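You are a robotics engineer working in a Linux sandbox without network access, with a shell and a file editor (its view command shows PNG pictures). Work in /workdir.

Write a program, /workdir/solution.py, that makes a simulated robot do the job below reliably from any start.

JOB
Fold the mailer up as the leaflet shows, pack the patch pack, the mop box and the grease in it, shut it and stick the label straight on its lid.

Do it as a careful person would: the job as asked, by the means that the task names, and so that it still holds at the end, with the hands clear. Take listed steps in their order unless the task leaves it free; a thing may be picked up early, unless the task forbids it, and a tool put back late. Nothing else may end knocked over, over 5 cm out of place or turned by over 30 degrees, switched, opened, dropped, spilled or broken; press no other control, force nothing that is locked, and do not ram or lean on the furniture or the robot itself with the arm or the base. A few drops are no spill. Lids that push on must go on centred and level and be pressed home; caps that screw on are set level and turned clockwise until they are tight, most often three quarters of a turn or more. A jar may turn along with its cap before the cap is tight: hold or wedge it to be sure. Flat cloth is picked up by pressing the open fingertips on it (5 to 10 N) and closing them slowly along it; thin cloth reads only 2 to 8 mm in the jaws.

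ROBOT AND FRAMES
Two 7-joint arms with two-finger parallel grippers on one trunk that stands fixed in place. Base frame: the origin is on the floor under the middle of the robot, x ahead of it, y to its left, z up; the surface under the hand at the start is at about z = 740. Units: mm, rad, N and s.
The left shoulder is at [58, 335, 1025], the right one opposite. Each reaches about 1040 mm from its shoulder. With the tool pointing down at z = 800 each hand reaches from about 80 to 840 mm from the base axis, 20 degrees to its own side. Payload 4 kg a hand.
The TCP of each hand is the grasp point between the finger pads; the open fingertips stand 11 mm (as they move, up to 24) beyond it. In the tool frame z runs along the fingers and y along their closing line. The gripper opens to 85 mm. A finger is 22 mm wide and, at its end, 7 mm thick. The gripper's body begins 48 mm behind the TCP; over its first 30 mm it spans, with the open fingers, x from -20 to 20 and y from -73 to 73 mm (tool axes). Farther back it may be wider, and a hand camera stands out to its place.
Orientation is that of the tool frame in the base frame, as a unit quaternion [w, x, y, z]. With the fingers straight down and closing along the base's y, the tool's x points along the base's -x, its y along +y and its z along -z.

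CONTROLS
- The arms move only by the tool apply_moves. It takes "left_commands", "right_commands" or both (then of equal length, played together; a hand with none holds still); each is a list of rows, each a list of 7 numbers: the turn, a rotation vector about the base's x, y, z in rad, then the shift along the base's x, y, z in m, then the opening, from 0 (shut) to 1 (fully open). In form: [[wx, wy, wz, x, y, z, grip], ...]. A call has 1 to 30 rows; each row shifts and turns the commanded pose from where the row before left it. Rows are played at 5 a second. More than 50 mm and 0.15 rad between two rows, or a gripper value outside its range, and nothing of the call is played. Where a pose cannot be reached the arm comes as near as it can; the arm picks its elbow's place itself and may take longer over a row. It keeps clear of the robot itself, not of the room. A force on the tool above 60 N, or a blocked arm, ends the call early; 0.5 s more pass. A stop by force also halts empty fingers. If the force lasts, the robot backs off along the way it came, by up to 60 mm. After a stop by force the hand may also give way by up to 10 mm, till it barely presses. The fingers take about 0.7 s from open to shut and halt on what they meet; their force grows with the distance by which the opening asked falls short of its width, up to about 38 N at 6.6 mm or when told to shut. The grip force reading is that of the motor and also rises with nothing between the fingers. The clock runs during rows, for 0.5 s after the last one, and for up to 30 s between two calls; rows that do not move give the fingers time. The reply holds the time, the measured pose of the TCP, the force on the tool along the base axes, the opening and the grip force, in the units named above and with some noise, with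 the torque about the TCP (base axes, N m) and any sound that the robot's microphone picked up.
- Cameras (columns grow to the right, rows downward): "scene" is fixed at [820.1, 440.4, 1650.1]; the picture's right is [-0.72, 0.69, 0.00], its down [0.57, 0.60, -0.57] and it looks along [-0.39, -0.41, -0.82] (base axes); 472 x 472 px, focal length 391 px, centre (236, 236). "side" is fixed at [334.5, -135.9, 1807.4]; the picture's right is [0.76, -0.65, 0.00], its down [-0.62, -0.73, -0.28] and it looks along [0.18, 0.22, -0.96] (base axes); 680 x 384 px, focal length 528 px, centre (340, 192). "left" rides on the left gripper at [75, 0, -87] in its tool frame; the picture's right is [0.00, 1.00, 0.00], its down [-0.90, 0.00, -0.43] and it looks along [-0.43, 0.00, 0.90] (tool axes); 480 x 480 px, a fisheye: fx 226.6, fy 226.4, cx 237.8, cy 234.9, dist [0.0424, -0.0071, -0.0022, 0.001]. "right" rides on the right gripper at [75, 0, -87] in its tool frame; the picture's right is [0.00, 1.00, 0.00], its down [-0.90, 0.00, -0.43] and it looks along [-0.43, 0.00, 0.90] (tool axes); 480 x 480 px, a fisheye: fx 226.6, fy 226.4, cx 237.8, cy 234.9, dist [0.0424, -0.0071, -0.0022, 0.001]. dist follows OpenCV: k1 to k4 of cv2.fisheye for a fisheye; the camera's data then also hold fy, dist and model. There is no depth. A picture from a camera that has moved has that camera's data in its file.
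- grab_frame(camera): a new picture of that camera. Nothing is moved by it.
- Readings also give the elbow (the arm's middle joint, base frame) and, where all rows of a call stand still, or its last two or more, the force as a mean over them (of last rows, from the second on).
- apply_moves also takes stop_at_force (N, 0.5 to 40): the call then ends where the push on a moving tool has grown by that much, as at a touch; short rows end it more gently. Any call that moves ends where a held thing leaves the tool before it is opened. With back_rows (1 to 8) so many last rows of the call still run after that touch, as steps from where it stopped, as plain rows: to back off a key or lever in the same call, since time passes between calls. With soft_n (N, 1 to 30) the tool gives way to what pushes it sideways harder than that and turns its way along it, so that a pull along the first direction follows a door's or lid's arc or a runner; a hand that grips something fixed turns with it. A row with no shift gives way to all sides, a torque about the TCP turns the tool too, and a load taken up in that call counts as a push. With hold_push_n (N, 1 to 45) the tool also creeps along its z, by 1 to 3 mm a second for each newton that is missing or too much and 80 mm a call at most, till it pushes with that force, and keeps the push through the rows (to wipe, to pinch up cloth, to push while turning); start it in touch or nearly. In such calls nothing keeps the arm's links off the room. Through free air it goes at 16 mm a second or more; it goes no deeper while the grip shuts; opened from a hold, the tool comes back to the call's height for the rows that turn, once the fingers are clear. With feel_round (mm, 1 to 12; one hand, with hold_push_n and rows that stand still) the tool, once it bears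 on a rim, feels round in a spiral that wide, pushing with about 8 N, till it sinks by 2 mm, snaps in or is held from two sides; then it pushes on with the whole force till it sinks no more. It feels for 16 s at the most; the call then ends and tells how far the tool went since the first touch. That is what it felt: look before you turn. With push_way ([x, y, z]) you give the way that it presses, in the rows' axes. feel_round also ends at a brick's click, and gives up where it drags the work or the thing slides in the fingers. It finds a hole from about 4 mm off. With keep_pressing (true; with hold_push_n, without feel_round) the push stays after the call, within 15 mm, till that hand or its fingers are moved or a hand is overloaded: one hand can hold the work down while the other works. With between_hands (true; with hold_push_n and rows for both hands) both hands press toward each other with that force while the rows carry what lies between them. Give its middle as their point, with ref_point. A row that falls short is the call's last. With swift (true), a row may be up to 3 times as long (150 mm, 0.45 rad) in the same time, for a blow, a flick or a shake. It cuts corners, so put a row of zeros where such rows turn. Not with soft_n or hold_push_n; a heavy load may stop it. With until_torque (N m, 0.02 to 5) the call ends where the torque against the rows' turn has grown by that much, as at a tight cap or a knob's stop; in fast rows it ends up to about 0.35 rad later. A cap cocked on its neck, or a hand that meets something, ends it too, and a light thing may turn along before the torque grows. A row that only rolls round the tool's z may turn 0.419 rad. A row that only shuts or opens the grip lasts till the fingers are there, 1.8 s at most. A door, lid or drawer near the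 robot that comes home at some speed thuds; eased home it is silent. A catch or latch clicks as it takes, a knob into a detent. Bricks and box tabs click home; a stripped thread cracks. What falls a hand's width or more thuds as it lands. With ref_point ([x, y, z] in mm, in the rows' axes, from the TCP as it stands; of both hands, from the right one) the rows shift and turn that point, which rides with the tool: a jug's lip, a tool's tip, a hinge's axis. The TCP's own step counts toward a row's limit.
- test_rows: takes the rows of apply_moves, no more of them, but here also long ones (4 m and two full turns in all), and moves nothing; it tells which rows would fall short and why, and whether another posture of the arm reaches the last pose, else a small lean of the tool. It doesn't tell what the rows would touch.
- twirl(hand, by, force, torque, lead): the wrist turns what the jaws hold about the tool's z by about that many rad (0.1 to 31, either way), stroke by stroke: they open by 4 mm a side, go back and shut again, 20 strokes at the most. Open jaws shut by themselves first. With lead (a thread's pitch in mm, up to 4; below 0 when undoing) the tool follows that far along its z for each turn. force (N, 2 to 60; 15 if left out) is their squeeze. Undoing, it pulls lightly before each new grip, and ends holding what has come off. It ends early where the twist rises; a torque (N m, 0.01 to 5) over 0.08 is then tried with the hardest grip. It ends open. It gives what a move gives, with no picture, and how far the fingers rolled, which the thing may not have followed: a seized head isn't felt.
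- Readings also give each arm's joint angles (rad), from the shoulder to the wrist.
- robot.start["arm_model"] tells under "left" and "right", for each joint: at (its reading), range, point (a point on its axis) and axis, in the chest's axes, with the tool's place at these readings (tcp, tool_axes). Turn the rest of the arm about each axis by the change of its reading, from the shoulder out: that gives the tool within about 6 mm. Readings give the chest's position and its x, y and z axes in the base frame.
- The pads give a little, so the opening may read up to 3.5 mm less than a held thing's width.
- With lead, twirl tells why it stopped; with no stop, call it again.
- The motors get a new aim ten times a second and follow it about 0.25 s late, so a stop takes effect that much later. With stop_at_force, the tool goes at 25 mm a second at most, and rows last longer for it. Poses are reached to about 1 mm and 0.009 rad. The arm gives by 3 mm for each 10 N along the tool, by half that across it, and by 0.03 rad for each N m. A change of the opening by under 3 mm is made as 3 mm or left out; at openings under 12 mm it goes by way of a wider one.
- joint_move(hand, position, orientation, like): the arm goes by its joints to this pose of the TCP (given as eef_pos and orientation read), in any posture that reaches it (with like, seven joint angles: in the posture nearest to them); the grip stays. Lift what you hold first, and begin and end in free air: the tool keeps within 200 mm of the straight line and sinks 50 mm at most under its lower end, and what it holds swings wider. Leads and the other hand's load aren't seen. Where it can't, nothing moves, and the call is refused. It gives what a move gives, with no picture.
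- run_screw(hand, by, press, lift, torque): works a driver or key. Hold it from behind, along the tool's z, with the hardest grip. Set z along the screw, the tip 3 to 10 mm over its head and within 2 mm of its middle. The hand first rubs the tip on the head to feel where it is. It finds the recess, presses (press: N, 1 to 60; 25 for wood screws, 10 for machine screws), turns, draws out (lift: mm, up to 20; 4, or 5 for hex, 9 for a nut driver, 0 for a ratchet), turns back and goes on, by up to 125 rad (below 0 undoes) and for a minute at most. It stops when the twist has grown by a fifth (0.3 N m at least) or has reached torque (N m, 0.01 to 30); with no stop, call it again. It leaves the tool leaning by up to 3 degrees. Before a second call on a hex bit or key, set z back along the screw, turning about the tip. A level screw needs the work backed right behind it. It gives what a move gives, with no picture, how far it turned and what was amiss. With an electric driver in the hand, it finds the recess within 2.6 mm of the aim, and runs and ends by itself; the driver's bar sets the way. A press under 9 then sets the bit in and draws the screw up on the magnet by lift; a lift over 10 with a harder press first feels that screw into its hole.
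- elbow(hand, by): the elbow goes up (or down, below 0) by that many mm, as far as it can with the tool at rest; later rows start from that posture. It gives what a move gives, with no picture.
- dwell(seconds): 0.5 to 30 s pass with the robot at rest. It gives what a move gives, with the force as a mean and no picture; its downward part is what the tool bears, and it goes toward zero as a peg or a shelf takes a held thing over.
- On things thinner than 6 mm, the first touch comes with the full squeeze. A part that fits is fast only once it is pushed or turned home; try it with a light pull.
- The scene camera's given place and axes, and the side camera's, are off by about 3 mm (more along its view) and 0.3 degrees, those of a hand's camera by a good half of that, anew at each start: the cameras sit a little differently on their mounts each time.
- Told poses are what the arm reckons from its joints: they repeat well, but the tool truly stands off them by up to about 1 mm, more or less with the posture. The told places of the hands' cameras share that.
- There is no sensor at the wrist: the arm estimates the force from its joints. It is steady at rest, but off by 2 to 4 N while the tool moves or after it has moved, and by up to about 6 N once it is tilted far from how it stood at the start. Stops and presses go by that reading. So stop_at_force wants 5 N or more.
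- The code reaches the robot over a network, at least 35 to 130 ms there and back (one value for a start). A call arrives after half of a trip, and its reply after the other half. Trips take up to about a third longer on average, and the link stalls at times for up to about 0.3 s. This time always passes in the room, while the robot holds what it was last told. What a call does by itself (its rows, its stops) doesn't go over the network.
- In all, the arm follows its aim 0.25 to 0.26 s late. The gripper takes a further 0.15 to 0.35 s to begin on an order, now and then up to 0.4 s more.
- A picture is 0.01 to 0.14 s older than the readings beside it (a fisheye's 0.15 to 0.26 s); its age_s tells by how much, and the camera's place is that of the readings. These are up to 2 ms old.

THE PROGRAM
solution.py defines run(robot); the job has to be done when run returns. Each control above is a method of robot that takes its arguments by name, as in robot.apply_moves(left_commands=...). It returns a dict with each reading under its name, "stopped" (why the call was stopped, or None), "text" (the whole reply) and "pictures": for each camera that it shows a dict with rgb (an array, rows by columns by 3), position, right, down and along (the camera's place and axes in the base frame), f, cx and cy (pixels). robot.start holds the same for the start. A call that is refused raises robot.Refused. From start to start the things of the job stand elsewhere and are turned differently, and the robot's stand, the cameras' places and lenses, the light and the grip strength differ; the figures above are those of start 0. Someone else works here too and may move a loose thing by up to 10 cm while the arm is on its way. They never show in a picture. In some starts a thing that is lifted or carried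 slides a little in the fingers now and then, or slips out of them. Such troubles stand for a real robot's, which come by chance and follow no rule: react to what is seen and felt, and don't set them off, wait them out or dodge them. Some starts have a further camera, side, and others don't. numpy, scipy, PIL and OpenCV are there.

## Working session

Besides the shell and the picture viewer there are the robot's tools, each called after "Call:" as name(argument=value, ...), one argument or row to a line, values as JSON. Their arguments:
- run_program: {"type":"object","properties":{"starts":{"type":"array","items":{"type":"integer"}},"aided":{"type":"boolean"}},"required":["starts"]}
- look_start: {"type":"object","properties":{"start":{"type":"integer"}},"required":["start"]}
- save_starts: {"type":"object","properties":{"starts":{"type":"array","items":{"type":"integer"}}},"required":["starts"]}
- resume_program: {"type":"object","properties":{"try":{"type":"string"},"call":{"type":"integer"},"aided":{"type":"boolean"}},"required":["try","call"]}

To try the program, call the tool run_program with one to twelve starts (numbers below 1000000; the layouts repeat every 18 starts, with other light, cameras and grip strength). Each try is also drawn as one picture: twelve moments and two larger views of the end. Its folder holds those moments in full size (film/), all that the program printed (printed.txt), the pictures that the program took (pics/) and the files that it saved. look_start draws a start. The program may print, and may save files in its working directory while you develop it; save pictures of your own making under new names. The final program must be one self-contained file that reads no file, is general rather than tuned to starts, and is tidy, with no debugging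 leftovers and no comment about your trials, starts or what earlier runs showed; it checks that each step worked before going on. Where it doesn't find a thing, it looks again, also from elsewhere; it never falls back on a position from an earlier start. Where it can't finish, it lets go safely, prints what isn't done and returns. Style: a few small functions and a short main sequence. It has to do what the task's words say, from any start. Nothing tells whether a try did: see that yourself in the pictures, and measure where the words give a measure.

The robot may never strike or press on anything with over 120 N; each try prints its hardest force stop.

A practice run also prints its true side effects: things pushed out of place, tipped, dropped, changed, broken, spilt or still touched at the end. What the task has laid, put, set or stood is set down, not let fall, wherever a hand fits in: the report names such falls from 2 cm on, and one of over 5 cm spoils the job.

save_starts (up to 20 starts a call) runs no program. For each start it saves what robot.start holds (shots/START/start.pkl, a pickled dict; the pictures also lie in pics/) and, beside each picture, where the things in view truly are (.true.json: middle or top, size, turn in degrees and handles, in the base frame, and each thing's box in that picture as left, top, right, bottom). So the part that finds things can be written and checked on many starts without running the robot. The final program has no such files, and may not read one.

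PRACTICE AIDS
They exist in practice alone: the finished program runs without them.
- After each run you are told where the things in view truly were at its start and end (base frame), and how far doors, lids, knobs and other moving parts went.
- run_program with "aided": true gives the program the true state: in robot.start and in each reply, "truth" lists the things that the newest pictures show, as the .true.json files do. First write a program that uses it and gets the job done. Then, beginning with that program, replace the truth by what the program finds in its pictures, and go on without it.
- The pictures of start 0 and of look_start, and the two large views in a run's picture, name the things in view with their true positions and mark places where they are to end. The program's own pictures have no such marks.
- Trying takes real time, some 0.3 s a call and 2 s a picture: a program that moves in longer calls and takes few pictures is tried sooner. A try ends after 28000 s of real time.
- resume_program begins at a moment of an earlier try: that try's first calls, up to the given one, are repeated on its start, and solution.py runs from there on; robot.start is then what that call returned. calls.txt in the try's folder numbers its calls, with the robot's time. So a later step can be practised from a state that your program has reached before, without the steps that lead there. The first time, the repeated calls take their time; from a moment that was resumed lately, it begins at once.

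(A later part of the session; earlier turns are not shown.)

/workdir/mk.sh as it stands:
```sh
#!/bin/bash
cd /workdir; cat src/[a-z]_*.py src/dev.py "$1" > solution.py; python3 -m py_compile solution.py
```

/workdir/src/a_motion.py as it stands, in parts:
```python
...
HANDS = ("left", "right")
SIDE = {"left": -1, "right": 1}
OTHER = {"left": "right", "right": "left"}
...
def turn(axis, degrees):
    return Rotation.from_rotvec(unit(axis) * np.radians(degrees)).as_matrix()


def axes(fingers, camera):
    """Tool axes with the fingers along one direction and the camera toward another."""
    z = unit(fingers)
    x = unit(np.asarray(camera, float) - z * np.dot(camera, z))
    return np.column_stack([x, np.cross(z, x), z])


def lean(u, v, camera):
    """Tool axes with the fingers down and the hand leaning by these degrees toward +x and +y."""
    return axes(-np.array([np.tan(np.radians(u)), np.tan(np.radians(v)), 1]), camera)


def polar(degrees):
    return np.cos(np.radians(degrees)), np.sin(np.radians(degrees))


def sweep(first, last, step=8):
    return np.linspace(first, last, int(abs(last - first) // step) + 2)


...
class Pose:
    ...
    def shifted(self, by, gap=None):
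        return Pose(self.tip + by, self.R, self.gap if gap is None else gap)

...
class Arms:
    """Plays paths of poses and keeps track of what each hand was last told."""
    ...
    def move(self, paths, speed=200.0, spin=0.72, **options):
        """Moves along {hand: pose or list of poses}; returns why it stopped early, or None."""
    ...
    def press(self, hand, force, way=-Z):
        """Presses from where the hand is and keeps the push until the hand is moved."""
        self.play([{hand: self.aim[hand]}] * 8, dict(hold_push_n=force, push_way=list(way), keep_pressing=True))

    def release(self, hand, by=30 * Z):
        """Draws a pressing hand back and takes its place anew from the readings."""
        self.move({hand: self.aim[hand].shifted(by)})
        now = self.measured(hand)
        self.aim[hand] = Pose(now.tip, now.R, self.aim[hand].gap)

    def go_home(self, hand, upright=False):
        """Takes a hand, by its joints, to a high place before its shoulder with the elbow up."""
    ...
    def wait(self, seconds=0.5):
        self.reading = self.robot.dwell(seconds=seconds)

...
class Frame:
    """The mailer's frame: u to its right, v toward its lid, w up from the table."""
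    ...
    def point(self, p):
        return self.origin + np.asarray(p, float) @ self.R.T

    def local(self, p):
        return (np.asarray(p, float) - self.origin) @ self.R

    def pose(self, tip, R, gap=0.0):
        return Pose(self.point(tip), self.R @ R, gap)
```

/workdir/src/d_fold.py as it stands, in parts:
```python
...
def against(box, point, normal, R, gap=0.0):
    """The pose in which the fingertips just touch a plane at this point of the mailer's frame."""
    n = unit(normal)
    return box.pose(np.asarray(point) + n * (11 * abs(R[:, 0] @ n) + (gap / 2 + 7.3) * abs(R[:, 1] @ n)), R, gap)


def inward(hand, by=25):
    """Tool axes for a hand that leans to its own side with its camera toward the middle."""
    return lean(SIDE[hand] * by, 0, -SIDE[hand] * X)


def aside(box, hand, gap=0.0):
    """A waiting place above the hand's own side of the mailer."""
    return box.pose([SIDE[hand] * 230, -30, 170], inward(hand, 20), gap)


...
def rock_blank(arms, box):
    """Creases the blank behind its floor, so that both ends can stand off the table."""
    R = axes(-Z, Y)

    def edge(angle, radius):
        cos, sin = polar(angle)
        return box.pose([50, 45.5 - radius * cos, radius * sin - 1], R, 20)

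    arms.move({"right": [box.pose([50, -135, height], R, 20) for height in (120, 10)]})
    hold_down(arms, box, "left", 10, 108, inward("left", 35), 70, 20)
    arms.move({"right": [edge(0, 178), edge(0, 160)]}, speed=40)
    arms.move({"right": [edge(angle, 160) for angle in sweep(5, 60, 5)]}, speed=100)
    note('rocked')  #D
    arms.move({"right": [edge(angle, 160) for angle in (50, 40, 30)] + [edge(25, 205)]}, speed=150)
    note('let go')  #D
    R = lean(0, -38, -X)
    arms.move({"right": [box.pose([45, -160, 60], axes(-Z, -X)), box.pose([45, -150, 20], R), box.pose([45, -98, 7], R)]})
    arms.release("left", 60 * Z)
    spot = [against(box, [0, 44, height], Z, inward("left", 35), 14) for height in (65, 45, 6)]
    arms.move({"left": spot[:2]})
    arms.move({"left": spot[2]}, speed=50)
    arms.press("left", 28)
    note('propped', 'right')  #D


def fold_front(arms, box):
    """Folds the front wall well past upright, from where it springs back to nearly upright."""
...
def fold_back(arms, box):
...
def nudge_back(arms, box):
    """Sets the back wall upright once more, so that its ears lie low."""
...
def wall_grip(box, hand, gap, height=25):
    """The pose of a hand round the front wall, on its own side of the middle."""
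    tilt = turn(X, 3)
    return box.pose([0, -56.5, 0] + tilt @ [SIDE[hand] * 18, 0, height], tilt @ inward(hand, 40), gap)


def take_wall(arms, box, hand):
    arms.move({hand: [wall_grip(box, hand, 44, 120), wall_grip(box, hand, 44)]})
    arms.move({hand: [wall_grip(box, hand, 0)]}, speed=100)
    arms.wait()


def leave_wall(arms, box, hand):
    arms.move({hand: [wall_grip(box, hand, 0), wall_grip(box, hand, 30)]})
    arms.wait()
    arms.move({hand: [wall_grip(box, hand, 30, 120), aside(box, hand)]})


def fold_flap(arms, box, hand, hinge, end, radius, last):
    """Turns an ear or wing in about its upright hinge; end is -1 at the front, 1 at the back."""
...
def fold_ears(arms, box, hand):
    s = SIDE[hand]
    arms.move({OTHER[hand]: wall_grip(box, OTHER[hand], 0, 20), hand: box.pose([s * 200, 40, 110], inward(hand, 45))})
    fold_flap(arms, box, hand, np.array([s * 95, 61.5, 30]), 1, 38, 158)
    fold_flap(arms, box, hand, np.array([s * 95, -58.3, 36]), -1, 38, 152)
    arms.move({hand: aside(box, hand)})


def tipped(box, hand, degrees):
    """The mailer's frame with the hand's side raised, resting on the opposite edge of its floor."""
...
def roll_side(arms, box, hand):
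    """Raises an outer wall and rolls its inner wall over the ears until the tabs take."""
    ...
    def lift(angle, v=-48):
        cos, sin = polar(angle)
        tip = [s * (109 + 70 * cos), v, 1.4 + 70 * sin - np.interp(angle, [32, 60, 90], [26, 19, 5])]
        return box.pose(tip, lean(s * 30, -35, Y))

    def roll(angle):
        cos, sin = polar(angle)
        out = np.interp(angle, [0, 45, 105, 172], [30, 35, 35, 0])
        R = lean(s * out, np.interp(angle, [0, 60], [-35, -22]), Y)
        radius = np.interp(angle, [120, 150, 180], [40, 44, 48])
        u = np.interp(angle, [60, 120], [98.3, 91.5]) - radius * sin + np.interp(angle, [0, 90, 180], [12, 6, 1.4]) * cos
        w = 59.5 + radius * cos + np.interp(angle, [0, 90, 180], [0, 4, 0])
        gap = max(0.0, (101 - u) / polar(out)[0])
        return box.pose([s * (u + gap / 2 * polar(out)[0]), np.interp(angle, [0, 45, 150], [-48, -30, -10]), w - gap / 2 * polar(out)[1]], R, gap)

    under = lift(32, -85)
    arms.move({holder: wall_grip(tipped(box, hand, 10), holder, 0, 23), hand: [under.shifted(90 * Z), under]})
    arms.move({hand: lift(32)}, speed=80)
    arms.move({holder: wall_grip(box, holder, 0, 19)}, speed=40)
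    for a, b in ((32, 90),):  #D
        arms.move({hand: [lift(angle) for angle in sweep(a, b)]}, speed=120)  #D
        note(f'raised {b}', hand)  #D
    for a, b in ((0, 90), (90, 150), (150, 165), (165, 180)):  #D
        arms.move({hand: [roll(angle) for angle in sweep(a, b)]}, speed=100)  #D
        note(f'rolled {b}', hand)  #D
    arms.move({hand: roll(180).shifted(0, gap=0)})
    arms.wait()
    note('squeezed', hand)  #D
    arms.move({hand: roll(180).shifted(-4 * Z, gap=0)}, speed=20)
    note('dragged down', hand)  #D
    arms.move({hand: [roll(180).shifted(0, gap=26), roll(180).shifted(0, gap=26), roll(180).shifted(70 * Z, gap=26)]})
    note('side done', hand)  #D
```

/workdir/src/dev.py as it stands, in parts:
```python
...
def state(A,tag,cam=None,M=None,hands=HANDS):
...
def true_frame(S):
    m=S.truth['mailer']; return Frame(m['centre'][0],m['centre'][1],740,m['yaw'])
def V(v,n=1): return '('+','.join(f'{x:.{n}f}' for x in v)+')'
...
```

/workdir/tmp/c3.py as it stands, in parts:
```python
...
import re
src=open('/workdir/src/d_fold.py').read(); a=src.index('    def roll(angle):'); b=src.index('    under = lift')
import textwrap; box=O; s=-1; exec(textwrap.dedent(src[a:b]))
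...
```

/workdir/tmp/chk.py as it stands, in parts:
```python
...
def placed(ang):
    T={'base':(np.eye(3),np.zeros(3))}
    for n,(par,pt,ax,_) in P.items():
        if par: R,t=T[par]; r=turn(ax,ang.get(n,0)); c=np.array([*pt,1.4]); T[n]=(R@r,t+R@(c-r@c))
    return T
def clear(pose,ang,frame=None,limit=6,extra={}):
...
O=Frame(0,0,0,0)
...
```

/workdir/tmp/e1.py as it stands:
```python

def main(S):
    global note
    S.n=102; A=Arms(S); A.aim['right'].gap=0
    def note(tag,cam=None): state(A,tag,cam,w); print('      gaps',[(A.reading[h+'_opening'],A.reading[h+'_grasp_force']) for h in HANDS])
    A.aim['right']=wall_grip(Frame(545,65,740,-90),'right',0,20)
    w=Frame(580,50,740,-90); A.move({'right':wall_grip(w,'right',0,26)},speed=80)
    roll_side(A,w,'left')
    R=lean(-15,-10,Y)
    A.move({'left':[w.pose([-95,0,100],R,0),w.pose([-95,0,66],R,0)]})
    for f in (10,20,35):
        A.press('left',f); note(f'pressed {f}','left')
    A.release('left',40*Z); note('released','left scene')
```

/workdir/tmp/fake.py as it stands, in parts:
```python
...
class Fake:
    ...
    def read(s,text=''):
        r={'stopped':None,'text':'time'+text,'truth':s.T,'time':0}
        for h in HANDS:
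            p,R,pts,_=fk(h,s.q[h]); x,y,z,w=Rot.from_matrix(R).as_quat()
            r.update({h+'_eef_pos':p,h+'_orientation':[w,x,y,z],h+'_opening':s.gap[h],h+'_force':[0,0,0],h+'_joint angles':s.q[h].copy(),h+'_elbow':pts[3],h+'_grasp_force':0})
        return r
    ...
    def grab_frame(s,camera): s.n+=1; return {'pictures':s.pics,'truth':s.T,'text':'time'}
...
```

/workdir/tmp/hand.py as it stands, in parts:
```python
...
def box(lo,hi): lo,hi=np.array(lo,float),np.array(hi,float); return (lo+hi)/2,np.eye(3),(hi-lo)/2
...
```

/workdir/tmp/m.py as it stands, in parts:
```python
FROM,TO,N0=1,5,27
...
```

```bash
cd /workdir && python3 - <<'E'
s=open('src/d_fold.py').read()
a=s.index('    under = lift(32, -85)')
s=s[:a]+'''    under = lift(32, -85)
    arms.move({holder: wall_grip(tipped(box, hand, 10), holder, 0, 23), hand: [under.shifted(90 * Z), under]})
    arms.move({hand: lift(32)}, speed=80)
    arms.move({holder: wall_grip(box, holder, 0, 19)}, speed=40)
    arms.move({hand: [lift(angle) for angle in sweep(32, 90)] + [roll(angle) for angle in sweep(0, 180)]}, speed=110)
    arms.move({hand: roll(180).shifted(0, gap=0)})
    arms.wait()
    note('squeezed', hand)  #D
    arms.move({hand: [roll(180).shifted(0, gap=26), roll(180).shifted(0, gap=26), roll(180).shifted(75 * Z, gap=26)]})
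    press_side(arms, box, hand, 32)
    note('pressed', hand)  #D
    arms.release(hand, 40 * Z)
    arms.move({hand: aside(box, hand)})


def press_side(arms, box, hand, force):
    """Presses on the top of a side wall, clear of the lid's way."""
    s = SIDE[hand]
    R = lean(s * 14, 0, s * X)
    arms.move({hand: [box.pose([s * 102, -10, height], R, 10) for height in (95, 68)]})
    arms.press(hand, force)
'''
s=s.replace("[120, 150, 180], [40, 44, 48]","[120, 155, 180], [40, 49, 47]")
open('src/d_fold.py','w').write(s)
open('src/e_pack.py','w').write('''

# ---------------------------------------------------------------- packing

def item_grip(place, gap, height=0.0):
    """The pose of a hand round an item that lies in this frame, its long side along v."""
    return place.pose([0, 3, 9 + height], lean(0, -30, Y), gap)


def pick(arms, hand, place, width):
    gap = min(85, width + 30)
    arms.move({hand: [item_grip(place, gap, 90), item_grip(place, gap, 30)]})
    arms.move({hand: item_grip(place, gap)}, speed=100)
    arms.move({hand: item_grip(place, width)})
    arms.move({hand: item_grip(place, width)})


def pack(arms, box, hand, item, u, shove):
    place = Frame(*box.point([u, 3, 3]), box.yaw)
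''')
open('src/f_shut.py','w').write('''

# ---------------------------------------------------------------- shutting

def lid_frame(box, degrees):
    """A frame on the lid's hinge: w runs up the lid and v out of its back; 90 degrees is shut."""
    frame = Frame(*box.point([0, 59, 59.5]), box.yaw)
    frame.R = box.R @ turn(X, degrees)
    return frame


def tuck_frame(box, lid, degrees):
    """The like for the tuck flap, folded by these degrees."""
    frame = lid_frame(box, lid)
    frame.origin, frame.R = frame.point([0, 0, 109.7]), frame.R @ turn(X, degrees)
    return frame


def tuck_grip(box, angle, gap, out=0):
    way = np.array([np.sin(np.radians(72)), 0, np.cos(np.radians(72))])
    return tuck_frame(box, -3 - angle / 13, angle).pose([56, 0, 22] + out * way, axes(-way, Z), gap)
''')
E
./mk.sh tmp/e1.py; cd tmp; cat > c4.py <<'E'
from chk import *
base=dict(F=87,B=87,lFE=90,lBE=90,lO=90,lT=90,lI=90,rFE=90,rBE=90,rO=90,rT=90,rI=90)
for ang in (0,30,60,90,110,130):
    p=tuck_grip(O,ang,3); print(ang,p.tip,p.tcp-290*p.R[:,2],clear(p,dict(base,lid=-ang/13,tuck=ang),limit=12))
print('wing')
for L in (45,55,62):
  for angle in (0,40,80,120,140,160,172):
    s=1;end=1; cos,sin=polar(angle); swing=turn(Z,-s*np.interp(angle,[30,150],[0,35])); n=np.array([s*sin,cos,0])
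    p=against(O,np.array([87,62,111])+38*np.array([s*cos,-sin,0])+1.4*n,n,swing@inward('right',L))
    print(L,angle,p.tip,clear(p,dict(base,lid=-np.interp(angle,[110,172],[0,8]),tuck=75,rW=min(angle,160)),limit=12))
print('press')
for lid in (0,30,60,90):
    p=O.pose([102,-10,61],lean(14,0,X),10); print(lid,clear(p,dict(base,lid=lid,tuck=100,rW=90),limit=15))
print('pack')
for u,w in ((-31,50),(36,40),(5,28)):
    for h in (0,40,80):
        p=item_grip(Frame(u,3,3,0),w+6,h); print(u,h,clear(p,dict(base,lW=10),limit=15))
E
python3 c4.py
```

```text
0 [ 56.   65.9 191. ] [354.8  71.  288. ] tuck:pad=-0 tuck:heel=-0 tuck:follower=9 lid:pad=10 tuck:spring=11
30 [ 56.   60.  188.7] [354.8  19.4 276.9] tuck:pad=-0 tuck:heel=-0 tuck:follower=9 lid:pad=10 tuck:spring=11
60 [ 56.   56.1 181.7] [354.8 -20.8 240.9] tuck:pad=-0 tuck:heel=-0 tuck:follower=9 lid:pad=11 tuck:spring=11
90 [ 56.   56.2 171.4] [354.8 -39.4 188.1] tuck:pad=0 tuck:heel=0 tuck:follower=9 lid:pad=11 tuck:spring=11
110 [ 56.   59.  163.7] [354.8 -37.  149.3] tuck:pad=-0 tuck:heel=-0 lid:pad=7 rW:spring=9 lid:heel=9 tuck:follower=9
130 [ 56.   64.1 156.4] [354.8 -22.4 112.3] rW:coupler=-7 rW:follower=-3 tuck:pad=-0 tuck:heel=-0 rW:driver=2 rW:spring=2
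wing
45 0 [125.   70.7 111. ] rW:heel=-6 rW:pad=-2 rW:follower=5 rW:spring=6
45 40 [123.8  46.7 111. ] rW:heel=-1 rW:pad=-0
45 80 [104.9  26.6 111. ] rW:pad=-0 rW:heel=3
45 120 [ 76.3  24.3 111. ] rW:pad=1 rW:heel=7
45 140 [ 65.   29.1 111. ] rW:pad=3 rW:heel=8
45 160 [ 55.4  37.8 111. ] rW:pad=7 rW:heel=9
45 172 [ 51.   44.8 111. ] rW:pad=0 rW:heel=3
55 0 [125.   70.7 111. ] rW:heel=-6 rW:pad=-1 rW:spring=10 rW:follower=10
55 40 [123.2  46.  111. ] rW:pad=0 rW:heel=0
55 80 [103.6  26.3 111. ] rW:pad=0 rW:heel=4
55 120 [ 75.1  25.  111. ] rW:pad=1 rW:heel=7
55 140 [ 64.1  30.2 111. ] rW:pad=3 rW:heel=9
55 160 [ 55.   38.9 111. ] rW:pad=7 rW:heel=10
55 172 [ 50.9  45.8 111. ] rW:pad=1 rW:heel=4
62 0 [125.   70.7 111. ] rW:heel=-6 rW:pad=-1
62 40 [122.8  45.5 111. ] rW:pad=-0 rW:heel=-0
62 80 [102.6  26.2 111. ] rW:pad=1 rW:heel=4
62 120 [ 74.1  25.6 111. ] rW:pad=1 rW:heel=8
62 140 [ 63.4  31.  111. ] rW:pad=4 rW:heel=9
62 160 [ 54.6  39.8 111. ] rW:pad=7 rW:heel=10
62 172 [ 50.8  46.6 111. ] rW:pad=1 rW:heel=4
press
0 rT:pad=1 rO:pad=1 rI:pad=2 rFE:pad=8 rT:heel=8 rO:heel=8
30 rT:pad=1 rO:pad=1 rI:pad=2 rW:spring=4 rW:pad=6 rW:heel=7
60 rT:pad=1 rO:pad=1 rI:pad=2 rW:pad=3 rW:spring=4 lid:spring=5
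90 rT:pad=1 rO:pad=1 rI:pad=2 lid:pad=3 rW:pad=3 rFE:pad=8
pack
-31 0 lI:coupler=-2 lT:coupler=-2 lI:follower=-1 lT:follower=-1 lFE:coupler=2 lFE:follower=2
-31 40 
-31 80 
36 0 rI:coupler=-3 rT:coupler=-3 rI:follower=-1 rT:follower=-1 rFE:coupler=1 rFE:follower=2
36 40 
36 80 
5 0 base:pad=4 base:heel=11 F:spring=12
5 40 
5 80 
```

```bash
cd /workdir && python3 - <<'E'
s=open('src/d_fold.py').read()
a=s.index('    arms.move({hand: [roll(180).shifted(0, gap=26), roll(180)')
s=s[:a]+'''    top = box.pose([s * 93, 4, 71], lean(0, -22, Y))
    arms.move({hand: [roll(180).shifted(0, gap=26)] * 2 + [top.shifted(10 * Z, gap=26)] + [top.shifted(10 * Z)] * 3 + [top]})
    arms.press(hand, 32)
    note('pressed', hand)  #D
    arms.release(hand, 40 * Z)
    arms.move({hand: aside(box, hand)})
'''
open('src/d_fold.py','w').write(s)
open('src/e_pack.py','w').write('''

# ---------------------------------------------------------------- packing

def item_grip(place, gap, height=0.0, across=0.0):
    """The pose of a hand round an item that lies in this frame, its long side along v."""
    return place.pose([across, 3, 9 + height], lean(0, -30, Y), gap)


def pick(arms, hand, place, width):
    gap = min(85, width + 30)
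    arms.move({hand: [item_grip(place, gap, 130), item_grip(place, gap, 30)]})
    arms.move({hand: item_grip(place, gap)}, speed=100)
    arms.move({hand: [item_grip(place, width)] * 2 + [item_grip(place, width - 8)] * 4})
    note('gripped')  #D
    arms.move({hand: item_grip(place, width - 8, 110)}, speed=120)


def put(arms, box, hand, width, u, shove):
    """Sets the held item on the floor at u and shoves it outward, where the hand has no room."""
    place = Frame(*box.point([u, 3, 3]), box.yaw)
    arms.move({hand: [item_grip(place, width - 8, 110).shifted(box.R @ [0, -25, 0]), item_grip(place, width - 8, 70)]})
    arms.move({hand: item_grip(place, width - 8)}, speed=60)
    note('set down', hand)  #D
    arms.move({hand: [item_grip(place, width + 5)] * 4})
    arms.move({hand: item_grip(place, width + 5, 30)}, speed=80)
    if shove:
        start, end = np.sign(shove) * (-width / 2 - 17), np.sign(shove) * (-width / 2 - 12) + shove
        arms.move({hand: [item_grip(place, 0, 30, start)] * 3})
        arms.move({hand: [item_grip(place, 0, 1, start), item_grip(place, 0, 1, end), item_grip(place, 0, 1, end - np.sign(shove) * 4)]}, speed=50)
    arms.move({hand: arms.aim[hand].shifted(110 * Z)})
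    note('put', hand)  #D
''')
open('src/f_shut.py','w').write('''

# ---------------------------------------------------------------- shutting

def lid_frame(box, degrees):
    """A frame on the lid's hinge: w runs up the lid and v out of its back; 90 degrees is shut."""
    frame = Frame(*box.point([0, 59, 59.5]), box.yaw)
    frame.R = box.R @ turn(X, degrees)
    return frame


def fold_tuck(arms, box):
    """Takes the tuck flap by its right end and turns it down."""
    way = np.array([np.sin(np.radians(72)), 0, np.cos(np.radians(72))])

    def grip(angle, gap, out=0):
        frame = lid_frame(box, -3 - angle / 13)
        frame.origin, frame.R = frame.point([0, 0, 109.7]), frame.R @ turn(X, angle)
        return frame.pose([56, 0, 28] + out * way, axes(-way, Z), gap)

    arms.move({"right": [grip(0, 56, 110), grip(0, 56)]})
    arms.move({"right": [grip(0, 0)] * 3}, speed=100)
    note('tuck gripped', 'left')  #D
    arms.move({"right": [grip(angle, 0) for angle in sweep(0, 126)]})
    arms.wait(3)
    note('tuck over', 'left')  #D
    arms.move({"right": [grip(angle, 0) for angle in sweep(126, 70)] + [grip(70, 30)] * 3 + [grip(70, 30, 110)]})
    note('tuck rest', 'left')  #D
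    arms.move({"right": aside(box, "right")})


def fold_wing(arms, box, hand):
    s = SIDE[hand]
    arms.move({OTHER[hand]: wall_grip(box, OTHER[hand], 0, 20), hand: box.pose([s * 215, 50, 180], inward(hand, 45))})
    fold_flap(arms, box, hand, np.array([s * 87, 61, 111]), 1, 38, 168)
    arms.move({hand: aside(box, hand)})


def hold_side(arms, box, hand):
    """Holds the tray down by the top of a side wall, clear of the lid's way."""
    s = SIDE[hand]
    arms.move({hand: [box.pose([s * u, -10, height], lean(s * 14, 0, s * X), 10) for u, height in ((170, 130), (110, 90), (104, 68))]})
    arms.press(hand, 25)


def shut_lid(arms, box, hand):
    """Brings the lid down with one finger while the other guides the tuck flap in behind the front wall."""
    s = SIDE[hand]

    def over(angle, gap, tilt, out=0):
        R = lean(s * 12, tilt, -s * X)
        R = turn(X, -tilt) @ inward(hand, 12)
        forward = R[:, 1] * -np.sign(R[1, 1])
        edge = lid_frame(Frame(0, 0, 0, 0), angle).point([s * 45, 1.4 + out, 75])
        return box.pose(edge + forward * gap / 2, R, gap)

    start = over(-6, 85, 0, 12)
    arms.move({hand: [start.shifted(90 * Z, gap=85), start]})
    arms.move({hand: [over(angle, 85, 0) for angle in sweep(-6, 30)] + [over(38, 85, -8), over(44, 75, -14)]}, speed=120)
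    note('lid 44', hand)  #D
    arms.move({hand: [over(50, 55, -20), over(54, 42, -24)]}, speed=60)
    note('lid 54', hand)  #D
    arms.move({hand: [over(angle, 42, -27) for angle in sweep(56, 69, 4)]}, speed=50)
    note('lid 69', hand)  #D
    arms.move({hand: [over(70, 85, -10), over(70, 85, 0)]}, speed=60)
    note('opened', hand)  #D
    arms.move({hand: [over(angle, 85, 0) for angle in sweep(70, 88, 4)]}, speed=50)
    note('lid 88', hand)  #D
    arms.press(hand, 20)
    note('lid pressed', hand)  #D
    arms.release(hand, 60 * Z)
    note('lid free', hand)  #D
''')
open('tmp/m.py','w').write('''FROM,TO,N0=4,6,102
def main(S):
    global note, locate
    S.n=N0; A=Arms(S); F=[None]
    def locate():
        S.grab_frame(camera='left'); F[0]=true_frame(S); return F[0]
    def note(tag,cam=None):
        state(A,tag,cam,F[0])
        if tag in('squeezed','gripped','tuck gripped'): print('      gaps',[(A.reading[h+'_opening'],A.reading[h+'_grasp_force']) for h in HANDS])
        if tag in('put','set down'): print('      ',[(n[:3],V(F[0].local(S.truth[n]['centre']),0),S.truth[n]['yaw']) for n in('patch pack','mop box','grease') if n in S.seen])
    def home(*hs):
        for h in hs or HANDS: A.go_home(h)
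    def carry(h,x,y):
        F[0]=Frame(x,y,740,-90); A.move({h:wall_grip(F[0],h,0,26)},speed=80); return F[0]
    def s0():
        home('left'); A.go_home('right',True); rock_blank(A,locate()); fold_front(A,locate()); home()
    def s1(): A.go_home('right',True); fold_back(A,locate()); home(); note('walls','left right')
    def s2():
        take_wall(A,locate(),'left'); w=carry('left',545,65); fold_ears(A,w,'right'); leave_wall(A,w,'left'); home()
    def s3():
        take_wall(A,locate(),'right'); w=carry('right',545,65); fold_ears(A,w,'left'); nudge_back(A,w)
    def s4():
        if N0==102: A.aim['right']=wall_grip(Frame(545,65,740,-90),'right',0,20)
        w=carry('right',580,50); roll_side(A,w,'left'); leave_wall(A,w,'right'); home()
    def s5():
        take_wall(A,locate(),'left'); w=carry('left',580,115); roll_side(A,w,'right'); w=carry('left',560,65); leave_wall(A,w,'left'); home()
    def s6():
        for n,h,wd,u,sh in(('patch pack','left',50,-27,-24),('mop box','left',40,32,24),('grease','right',28,5,0)):
            S.grab_frame(camera='scene'); S.grab_frame(camera=h); t=S.truth[n]; c=20*SIDE[h]
            head=(t['yaw']-c+90)%180-90+c
            pick(A,h,Frame(*t['centre'][:2],740,head-90),wd); put(A,locate(),h,wd,u,sh); home(h)
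    def s7():
        take_wall(A,locate(),'left'); w=carry('left',545,65); fold_tuck(A,w); fold_wing(A,w,'right'); leave_wall(A,w,'left'); home()
    def s8():
        take_wall(A,locate(),'right'); w=carry('right',545,65); fold_wing(A,w,'left'); leave_wall(A,w,'right'); home()
    def s9():
        w=locate(); hold_side(A,w,'right'); shut_lid(A,w,'left'); A.release('right',60*Z); home(); A.wait(5); note('end','left right')
    for i,f in enumerate((s0,s1,s2,s3,s4,s5,s6,s7,s8,s9)):
        if FROM<=i<=TO: print(f'=== stage {i} from call {S.n}'); f()
''')
E
sed -i 's/FROM,TO,N0=4,6,102/FROM,TO,N0=5,9,10/' tmp/m.py; ./mk.sh tmp/m.py;  python3 tmp/fake.py 7 560 65 -90 -q | grep -v "gaps\|^       "
```

```text
=== stage 5 from call 10
  <6> l [-0.7  1.2 -0.9  1.8  0.   0.5  1.8] sw51 | r [ 0.1  0.9 -0.5  2.3  2.9  0.8  2.9] sw25 rSHORT=-3.29 rlim=(np.float64(0.0), 7) rjump=-1.05 wall=-404.92
  <7> r [ 0.   0.9 -0.5  2.2  3.   0.6  2.9] sw25 rlim=(np.float64(0.09), 5)
  <9> r [ 0.8  0.8  0.2  1.7  2.7 -0.2  2.8] sw-9 rlim=(np.float64(0.03), 7) rj6=0.01
  <16> r [1.6 1.  0.8 2.5 3.  0.8 3. ] sw-35 rSHORT=-219.57 rlim=(np.float64(0.01), 4) rjump=-0.54 rj6=0.1
=== stage 6 from call 32
  <31> l [ 1.   0.9  0.7  2.  -1.7  0.2  1. ] sw-26 lj6=0.14
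  <33> l [ 1.1  0.8  0.7  2.  -1.3  0.2  0.6] sw-28 lj6=0.12
  <35> l [ 1.1  0.9  0.6  2.  -1.4  0.1  0.7] sw-26 lj6=0.1
  <55> r [ 1.1  0.7  0.7  2.2 -1.1  0.   0.1] sw-26 rj6=0.03
  <56> r [ 0.9  0.8  0.5  2.2 -1.1 -0.2  0.1] sw-17 rj6=0.07
  <57> r [ 0.9  0.7  0.5  2.2 -1.1 -0.1  0.1] sw-18 rj6=0.14
  <58> r [ 1.4  0.7  1.3  2.2 -0.9  0.4 -0.1] sw-43 rj6=0.0
=== stage 7 from call 75
  <71> r [ 0.2  1.   0.2  1.4 -1.5  1.5  2.3] sw-9 wall=-415.75
  <73> r [ 1.1  1.8  1.9  2.1 -3.1  2.   3.1] sw-110 rSHORT=-104.81 rlim=(np.float64(0.0), 5) rjump=-0.71 rEz=930.25
  <75> r [ 0.7  1.2  1.3  1.8 -2.2  2.   3.1] sw-64 rSHORT=-104.81 rlim=(np.float64(0.0), 5) rEz=930.25
  <76> r [ 0.9  1.2  1.8  1.7 -1.4  2.   2.4] sw-83 rSHORT=-60.11 rlim=(np.float64(0.0), 7)
  <77> l [ 0.3  0.8  0.3  2.  -1.4  0.9  2.7] sw-12 | r [ 0.5  1.1  1.4  1.5 -1.6  2.   2.4] sw-66 rlim=(np.float64(0.0), 6)
  <78> r [ 1.1  1.2  1.4  2.  -2.   1.4  1.9] sw-66 rlim=(np.float64(0.03), 6)
=== stage 8 from call 96
=== stage 9 from call 111
  <108> l [ 0.3  0.5 -0.2  2.1 -1.1 -0.1  2.3] sw6 lj6=0.01
  <109> l [ 0.7  0.7  0.6  1.7 -0.7  0.9  1.8] sw-20 ljump=-0.47
```

```bash
cd /workdir && sed -i 's/axes(-way, Z), gap)/axes(-way, -Z), gap)/' src/f_shut.py && sed -i 's/\[across, 3, 9 + height\], lean(0, -30, Y)/[across, -16, 8 + height], lean(0, -18, Y)/' src/e_pack.py && sed -i "s/w=carry('left',560,65); leave/w=carry('left',580,65); leave/; s/    for i,f in enumerate/    if N0==10: home()\n    for i,f in enumerate/" tmp/m.py && ./mk.sh tmp/m.py;  python3 tmp/fake.py 7 570 65 -90 -q | grep -v "gaps\|^       "
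```

```text
=== stage 5 from call 12
=== stage 6 from call 34
=== stage 7 from call 77
  <73> r [-1.2  2.1 -1.6  1.9  1.6  0.8  3.1] sw113 rSHORT=-258.37 rlim=(np.float64(0.0), 7) rjump=-0.84 rEz=779.54 wall=-681.1
  <74> r [-1.1  1.9 -1.7  1.9  1.7  0.7  3.1] sw110 rSHORT=-318.45 rlim=(np.float64(0.0), 7) rEz=892.1 wall=-707.54
  <75> r [-0.5  1.2 -1.3  2.   3.   0.3  3. ] sw66 rSHORT=-277.54 rlim=(np.float64(0.0), 7) rjump=-1.51 rj6=0.01 rEz=896.58 wall=-694.91
  <77> r [-0.9  1.5 -1.4  1.9  3.  -0.3  2.9] sw80 rSHORT=-129.74 rlim=(np.float64(0.02), 7) rj6=0.01 rEz=994.11 wall=-670.32
  <78> r [1.6 0.8 0.9 2.5 3.1 0.5 3.1] sw-32 rSHORT=-259.65 rlim=(np.float64(0.0), 4) rjump=-0.67 wall=-665.3
  <79> l [ 0.3  0.8  0.3  2.  -1.4  0.9  2.7] sw-12 | r [1.1 1.2 0.6 2.5 3.1 1.6 3.1] sw-34 rSHORT=-231.18 rlim=(np.float64(0.0), 4)
  <80> r [1.  0.7 0.3 2.1 3.1 0.4 3.1] sw-11 rSHORT=-221.21 rlim=(np.float64(0.0), 4)
  <82> r [1.1 0.9 0.5 2.5 3.1 1.1 3.1] sw-20 rSHORT=-191.31 rlim=(np.float64(0.0), 7)
  <83> r [1.6 0.8 0.9 2.5 3.1 0.5 3.1] sw-32 rSHORT=-210.4 rlim=(np.float64(0.0), 7)
=== stage 8 from call 98
=== stage 9 from call 113
  <110> l [ 0.3  0.6 -0.1  2.1 -1.1 -0.1  2.3] sw4 lj6=0.02
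```

```bash
cd /workdir && python3 - <<'E'
s=open('src/f_shut.py').read()
s=s.replace("""    arms.move({"right": [grip(0, 56, 110), grip(0, 56)]})""","""    beside = box.pose([200, 50, 225], axes(-way, Y), 56)
    arms.move({"right": [beside, grip(0, 56, 110), grip(0, 56)]})""")
a=s.index("        R = lean(s * 12"); b=s.index("        return box.pose(edge")
s=s[:a]+'''        R = turn(X, -tilt) @ inward(hand, 20)
        forward = R[:, 1] * -np.sign(R[1, 1])
        lid = lid_frame(Frame(0, 0, 0, 0), angle)
        edge = lid.point([s * 40, 1.4 + out + 11 * abs(R[:, 0] @ lid.R[:, 1]), 75])
'''+s[b:]
open('src/f_shut.py','w').write(s)
E
./mk.sh tmp/m.py;  python3 tmp/fake.py 7 570 65 -90 | grep -v "gaps\|^       " | sed -n '/stage 7/,$p'
```

```text
=== stage 7 from call 77
  <69> l [ 0.3  0.9  0.3  1.9 -1.4  0.9  2.7] sw-12
  <70> l [ 0.3  0.9  0.3  1.9 -1.4  1.   2.7] sw-12
  <72> l [ 0.3  0.8  0.3  2.  -1.4  0.9  2.7] sw-12
  <73> r [ 0.3  1.   0.5  1.5 -1.6  1.6 -0.8] sw-21 wall=-449.87
  <74> r [ 0.3  1.   0.5  1.5 -1.6  1.6 -0.8] sw-21
-- tuck gripped
  <75> r [ 0.4  1.3  0.4  1.8 -2.2  2.   1.6] sw-25 rlim=(np.float64(0.05), 6)
-- tuck over
  <77> r [ 0.2  1.   0.5  2.  -1.8  1.8  0.7] sw-24 rlim=(np.float64(0.05), 6) wall=-412.28
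-- tuck rest
  <78> r [ 0.7  0.6  0.9  1.7 -0.9  1.2  2.1] sw-28 wall=-429.78
  <79> l [ 0.3  0.8  0.3  2.  -1.4  0.9  2.7] sw-12 | r [ 0.3  0.8  0.7  1.5 -1.2  1.5  2.3] sw-26
  <80> r [ 0.8  0.7  0.6  2.  -1.9  0.8  2.2] sw-22
-- flap right 1 over
  <82> r [ 0.4  0.7  0.7  1.8 -1.4  1.2  2.4] sw-24
-- flap right 1 rest
  <83> r [ 0.7  0.6  0.9  1.7 -0.8  1.2  2.1] sw-28
  <84> l [ 0.3  0.8  0.3  2.  -1.4  0.9  2.7] sw-12
  <86> l [ 0.2  0.5  0.6  1.7 -0.7  1.2  2.2] sw-19
=== stage 8 from call 98
  <90> r [ 0.5  0.9  0.2  1.8 -1.5  0.8  2.5] sw-10
  <91> r [ 0.5  0.9  0.2  1.8 -1.5  0.8  2.5] sw-10
  <93> r [ 0.5  0.8  0.2  1.9 -1.5  0.8  2.5] sw-9
  <94> l [-0.1  0.8  0.5  1.3 -1.   1.6  2.3] sw-19 | r [ 0.5  0.9  0.2  1.9 -1.5  0.8  2.6] sw-9
  <95> l [ 0.3  0.6  0.4  2.  -1.7  0.8  2.4] sw-13
-- flap left 1 over
  <97> l [ 0.   0.7  0.5  1.8 -1.2  1.3  2.4] sw-17
-- flap left 1 rest
  <98> l [ 0.3  0.5  0.7  1.7 -0.7  1.2  2.2] sw-20
  <99> r [ 0.5  0.8  0.2  1.9 -1.5  0.8  2.5] sw-9
  <101> r [ 0.5  0.5  0.6  1.7 -0.7  1.1  1.9] sw-17
=== stage 9 from call 113
  <105> r [ 0.9  1.   1.1  1.5 -1.1  1.3 -1.2] sw-48
  <106> r [ 0.9  1.   1.1  1.5 -1.1  1.3 -1.2] sw-48
  <107> l [ 0.5  0.8  0.5  1.4 -0.8  1.2  1.8] sw-21
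  <108> l [ 0.6  0.6  0.4  1.9 -1.   0.6  2.2] sw-13
-- lid 44
  <109> l [ 0.5  0.5  0.2  2.1 -1.4  0.3  2.7] sw-6
-- lid 54
  <110> l [ 0.7  0.6  0.5  2.2 -1.8  0.5  3.1] sw-15 llim=(np.float64(0.0), 7)
-- lid 69
  <111> l [ 0.6  0.7  0.6  1.7 -0.9  1.   2. ] sw-22
-- opened
  <112> l [ 0.6  0.7  0.6  1.8 -1.   0.9  2.1] sw-22
-- lid 88
  <113> l [ 0.6  0.7  0.6  1.8 -1.   0.9  2.1] sw-22
-- lid pressed
  <114> l [ 0.7  0.6  0.7  1.7 -0.9  1.   2. ] sw-22
-- lid free
  <115> r [ 1.   0.9  1.1  1.4 -1.1  1.4 -1.3] sw-48
-- end
```

```bash
cd /workdir && python3 - <<'E'
s=open('src/f_shut.py').read()
a=s.index('def fold_tuck'); b=s.index('def fold_wing')
t=s[a:b].replace('"right"','"left"').replace('its right end','its left end').replace("np.array([np.sin(np.radians(72))","np.array([-np.sin(np.radians(72))").replace("[56, 0, 28]","[-56, 0, 28]").replace("[200, 50, 225]","[-170, 50, 225]").replace(", 110)",", 80)").replace("'left')  #D","'right')  #D")
s=s[:a]+t+s[b:]
s=s.replace("R = turn(X, -tilt) @ inward(hand, 20)","R = turn(X, -tilt) @ lean(s * 20, 0, s * X)")
s=s.replace("    arms.move({hand: [start.shifted(90 * Z, gap=85), start]})","    arms.move({hand: [box.pose([s * 130, 0, 240], lean(s * 20, 0, Y), 85), start.shifted(90 * Z), start]})")
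s=s.replace("""    arms.move({hand: [box.pose([s * u, -10, height]""","""    arms.move({hand: [box.pose([s * 200, -30, 170], lean(s * 14, 0, Y), 10)] + [box.pose([s * u, -10, height]""")
open('src/f_shut.py','w').write(s)
m=open('tmp/m.py').read()
a=m.index('    def s7'); b=m.index('    if N0==10:')
m=m[:a]+'''    def s7():
        take_wall(A,locate(),'right'); w=carry('right',545,65); fold_tuck(A,w); fold_wing(A,w,'left'); leave_wall(A,w,'right'); home()
    def s8():
        take_wall(A,locate(),'left'); w=carry('left',545,65); fold_wing(A,w,'right'); leave_wall(A,w,'left'); home()
    def s9():
        w=locate(); hold_side(A,w,'left'); shut_lid(A,w,'right'); A.release('left',60*Z); home(); A.wait(5); note('end','left right')
'''+m[b:]
open('tmp/m.py','w').write(m)
E
./mk.sh tmp/m.py;  python3 tmp/fake.py 7 545 65 -90 | grep -v "gaps\|^       " | sed -n '/stage 7/,$p' | grep "=\|stage"
cd tmp; cat > c5.py <<'E'
from chk import *
import textwrap
base=dict(F=87,B=87,lFE=90,lBE=90,lO=90,lT=90,lI=90,rFE=90,rBE=90,rO=90,rT=90,rI=90,lW=90,rW=90)
src=open('/workdir/src/f_shut.py').read(); a=src.index('    def over('); b=src.index('    start = over')
box=O; s=1; exec(textwrap.dedent(src[a:b]))
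for l,g,t in ((-6,85,0),(15,85,0),(30,85,0),(38,85,-8),(44,75,-14),(50,55,-20),(54,42,-24),(60,42,-27),(65,42,-27),(69,42,-27),(70,85,-10),(70,85,0),(80,85,0),(88,85,0)):
    p=over(l,g,t)
    for tk in range(72,130,2):
        c=clear(p,dict(base,lid=l+3,tuck=tk),limit=0)
        if 'tuck' not in c: break
    T=placed(dict(base,lid=l+3,tuck=tk))['tuck']; tip=T[0]@[0,276.5,1.4]+T[1]
    print(l,g,t,p.tip,'tuck',tk,tip[1:],clear(p,dict(base,lid=l+3,tuck=tk),limit=6))
E
python3 c5.py
```

```text
=== stage 7 from call 77
  <73> l [ 0.1  1.   0.6  1.4 -1.5  1.8 -0.7] sw-26 llim=(np.float64(0.1), 6)
  <75> l [ 0.   1.3  0.4  1.7 -1.9  2.   1.7] sw-24 llim=(np.float64(0.0), 6)
  <77> l [-0.   1.   0.6  1.8 -1.6  1.9  0.7] sw-26 llim=(np.float64(0.0), 6)
  <78> l [ 0.3  0.6  0.8  1.7 -0.8  1.3  2.3] sw-25 llim=(np.float64(0.09), 6)
=== stage 8 from call 98
=== stage 9 from call 113
  <107> r [ 0.9  1.   1.   1.3 -1.2  1.4 -1.4] sw-46 arms=146.97
  <108> r [ 1.2  0.8  1.1  1.8 -1.3  0.9 -1.1] sw-42 arms=142.29
  <111> r [ 1.1  0.9  1.   1.7 -1.2  1.2 -1.2] sw-41 arms=139.68
  <112> r [ 1.1  0.9  1.   1.7 -1.3  1.1 -1.2] sw-41 arms=135.6
  <113> r [ 1.1  0.9  1.   1.7 -1.3  1.1 -1.2] sw-41 arms=135.6
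  <114> r [ 1.1  0.8  1.   1.6 -1.1  1.2 -1.3] sw-41 arms=142.07
-6 85 0 [ 40.   26.1 133.9] tuck 128 [ 26.7 140.9] lid:pad=-4 lid:heel=-4 tuck:pad=-4 tuck:heel=-4 tuck:spring=-2 lid:spring=-2
15 85 0 [ 40.   -0.6 132.6] tuck 72 [-21.  168.1] lid:pad=-0 lid:heel=1
30 85 0 [ 40.  -18.2 126.1] tuck 72 [-46.4 143.6] lid:pad=-0 lid:heel=3
38 85 -8 [ 40.  -26.7 114.7] tuck 72 [-57. 128.] lid:pad=-0 lid:heel=3
44 75 -14 [ 40.  -27.1 106.7] tuck 72 [-63.6 115.4] lid:pad=-0 tuck:pad=3 tuck:heel=3 lid:heel=3
50 55 -20 [ 40.  -22.2 100.8] tuck 104 [-47.4  83. ] lid:pad=-0 tuck:pad=0 lid:heel=3 tuck:heel=5
54 42 -24 [ 40.  -18.9  97.7] tuck 118 [-36.5  72.2] lid:pad=-0 tuck:pad=1 lid:heel=3 tuck:heel=4
60 42 -27 [ 40.  -22.9  90.5] tuck 116 [-39.1  62.2] lid:pad=-0 tuck:pad=1 lid:heel=4 tuck:heel=4
65 42 -27 [ 40.  -26.1  85. ] tuck 112 [-42.6  53.7] lid:pad=0 tuck:pad=0 tuck:heel=4 lid:heel=4
69 42 -27 [ 40.  -28.3  80.5] tuck 110 [-43.8  46.5] lid:pad=0 tuck:pad=1 tuck:heel=4 lid:heel=5
70 85 -10 [ 40.  -51.7  82.1] tuck 72 [-75.7  55.8] lid:pad=1
70 85 0 [ 40.  -52.3  89.8] tuck 72 [-75.7  55.8] lid:pad=0
80 85 0 [ 40.  -56.5  77.6] tuck 72 [-73.   32.4] lid:pad=0
88 85 0 [ 40.  -58.3  67.3] tuck 72 [-67.9  14.2] lid:pad=0
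```

```bash
cd /workdir && sed -i "s/w=carry('right',545,65); fold_tuck/w=carry('right',545,0); fold_tuck/" tmp/m.py && sed -i 's/s \* 40, 1.4 + out/s * 50, 1.4 + out/; s/lean(s \* 20, 0, s \* X)/lean(s * 22, 0, s * X)/' src/f_shut.py && ./mk.sh tmp/m.py;  python3 tmp/fake.py 7 545 65 -90 | grep -v "gaps\|^       " | sed -n '/stage 7/,$p' | grep "=\|stage"
```

```text
=== stage 7 from call 77
  <75> l [ 0.2  1.3  0.4  1.8 -2.   2.   1.7] sw-24 llim=(np.float64(0.02), 6)
  <77> l [ 0.1  1.   0.5  1.9 -1.7  1.8  0.7] sw-25 llim=(np.float64(0.02), 6)
=== stage 8 from call 98
=== stage 9 from call 113
  <111> r [ 1.   0.9  1.   1.7 -1.2  1.2 -1.2] sw-40 arms=149.45
  <112> r [ 1.   0.9  0.9  1.7 -1.3  1.1 -1.1] sw-40 arms=144.1
  <113> r [ 1.   0.9  0.9  1.7 -1.3  1.1 -1.1] sw-40 arms=144.1
```

```bash
cd /workdir && sed -i 's/way = np.array(\[-np.sin(np.radians(72)), 0, np.cos(np.radians(72))\])/way = unit([-1, 0, 0.1])/; s/\[-56, 0, 28\]/[-56, 0, 34]/' src/f_shut.py && ./mk.sh tmp/m.py;  python3 tmp/fake.py 7 545 65 -90 | grep -v "gaps\|^       " | sed -n '/stage 7/,/stage 8/p' | head -9; cd tmp;  cat > c6.py <<'E'
from chk import *
import textwrap
base=dict(F=87,B=87,lFE=90,lBE=90,lO=90,lT=90,lI=90,rFE=90,rBE=90,rO=90,rT=90,rI=90,lW=10)
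src=open('/workdir/src/f_shut.py').read(); a=src.index('    way = '); b=src.index('    beside = ')
box=O; exec(textwrap.dedent(src[a:b]))
for ang,g in ((0,56),(0,3),(60,3),(90,3),(110,3),(126,3),(70,30)):
    p=grip(ang,g); print(ang,p.tip,clear(p,dict(base,lid=-ang/13,tuck=ang),limit=12))
E
python3 c6.py; cd ..; sed -i 's/FROM,TO,N0=5,9,10/FROM,TO,N0=4,9,102/' tmp/m.py; ./mk.sh tmp/m.py
```

```text
=== stage 7 from call 77
  <69> r [ 0.5  0.9  0.2  1.9 -1.5  0.8  2.5] sw-9
  <70> r [ 0.5  0.8  0.2  1.9 -1.5  0.8  2.5] sw-9
  <72> r [ 0.4  0.8  0.3  1.9 -1.5  0.9  2.6] sw-10
  <73> l [ 0.1  1.1  0.4  1.4 -1.6  1.8 -0.7] sw-17 llim=(np.float64(0.1), 6)
  <74> l [ 0.1  1.1  0.4  1.4 -1.6  1.8 -0.7] sw-17
-- tuck gripped
  <75> l [ 0.1  1.2  0.4  1.6 -1.8  1.9  1.6] sw-20 llim=(np.float64(0.14), 6)
-- tuck over
0 [-56.   66.5 203. ] 
0 [-56.   66.5 203. ] tuck:pad=-0 tuck:heel=-0 tuck:follower=12
60 [-56.   46.6 189. ] tuck:pad=-0 tuck:heel=-0
90 [-56.   44.4 173.4] tuck:pad=0 tuck:heel=0
110 [-56.   47.2 162. ] lW:coupler=-1 tuck:pad=-0 tuck:heel=-0 lW:driver=3 lW:spring=6 lW:follower=8
126 [-56.   51.9 153.1] lW:coupler=-6 lW:follower=-2 lW:spring=-1 tuck:pad=-0 tuck:heel=-0 lW:driver=5
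70 [-56.   45.1 184.2] 
```

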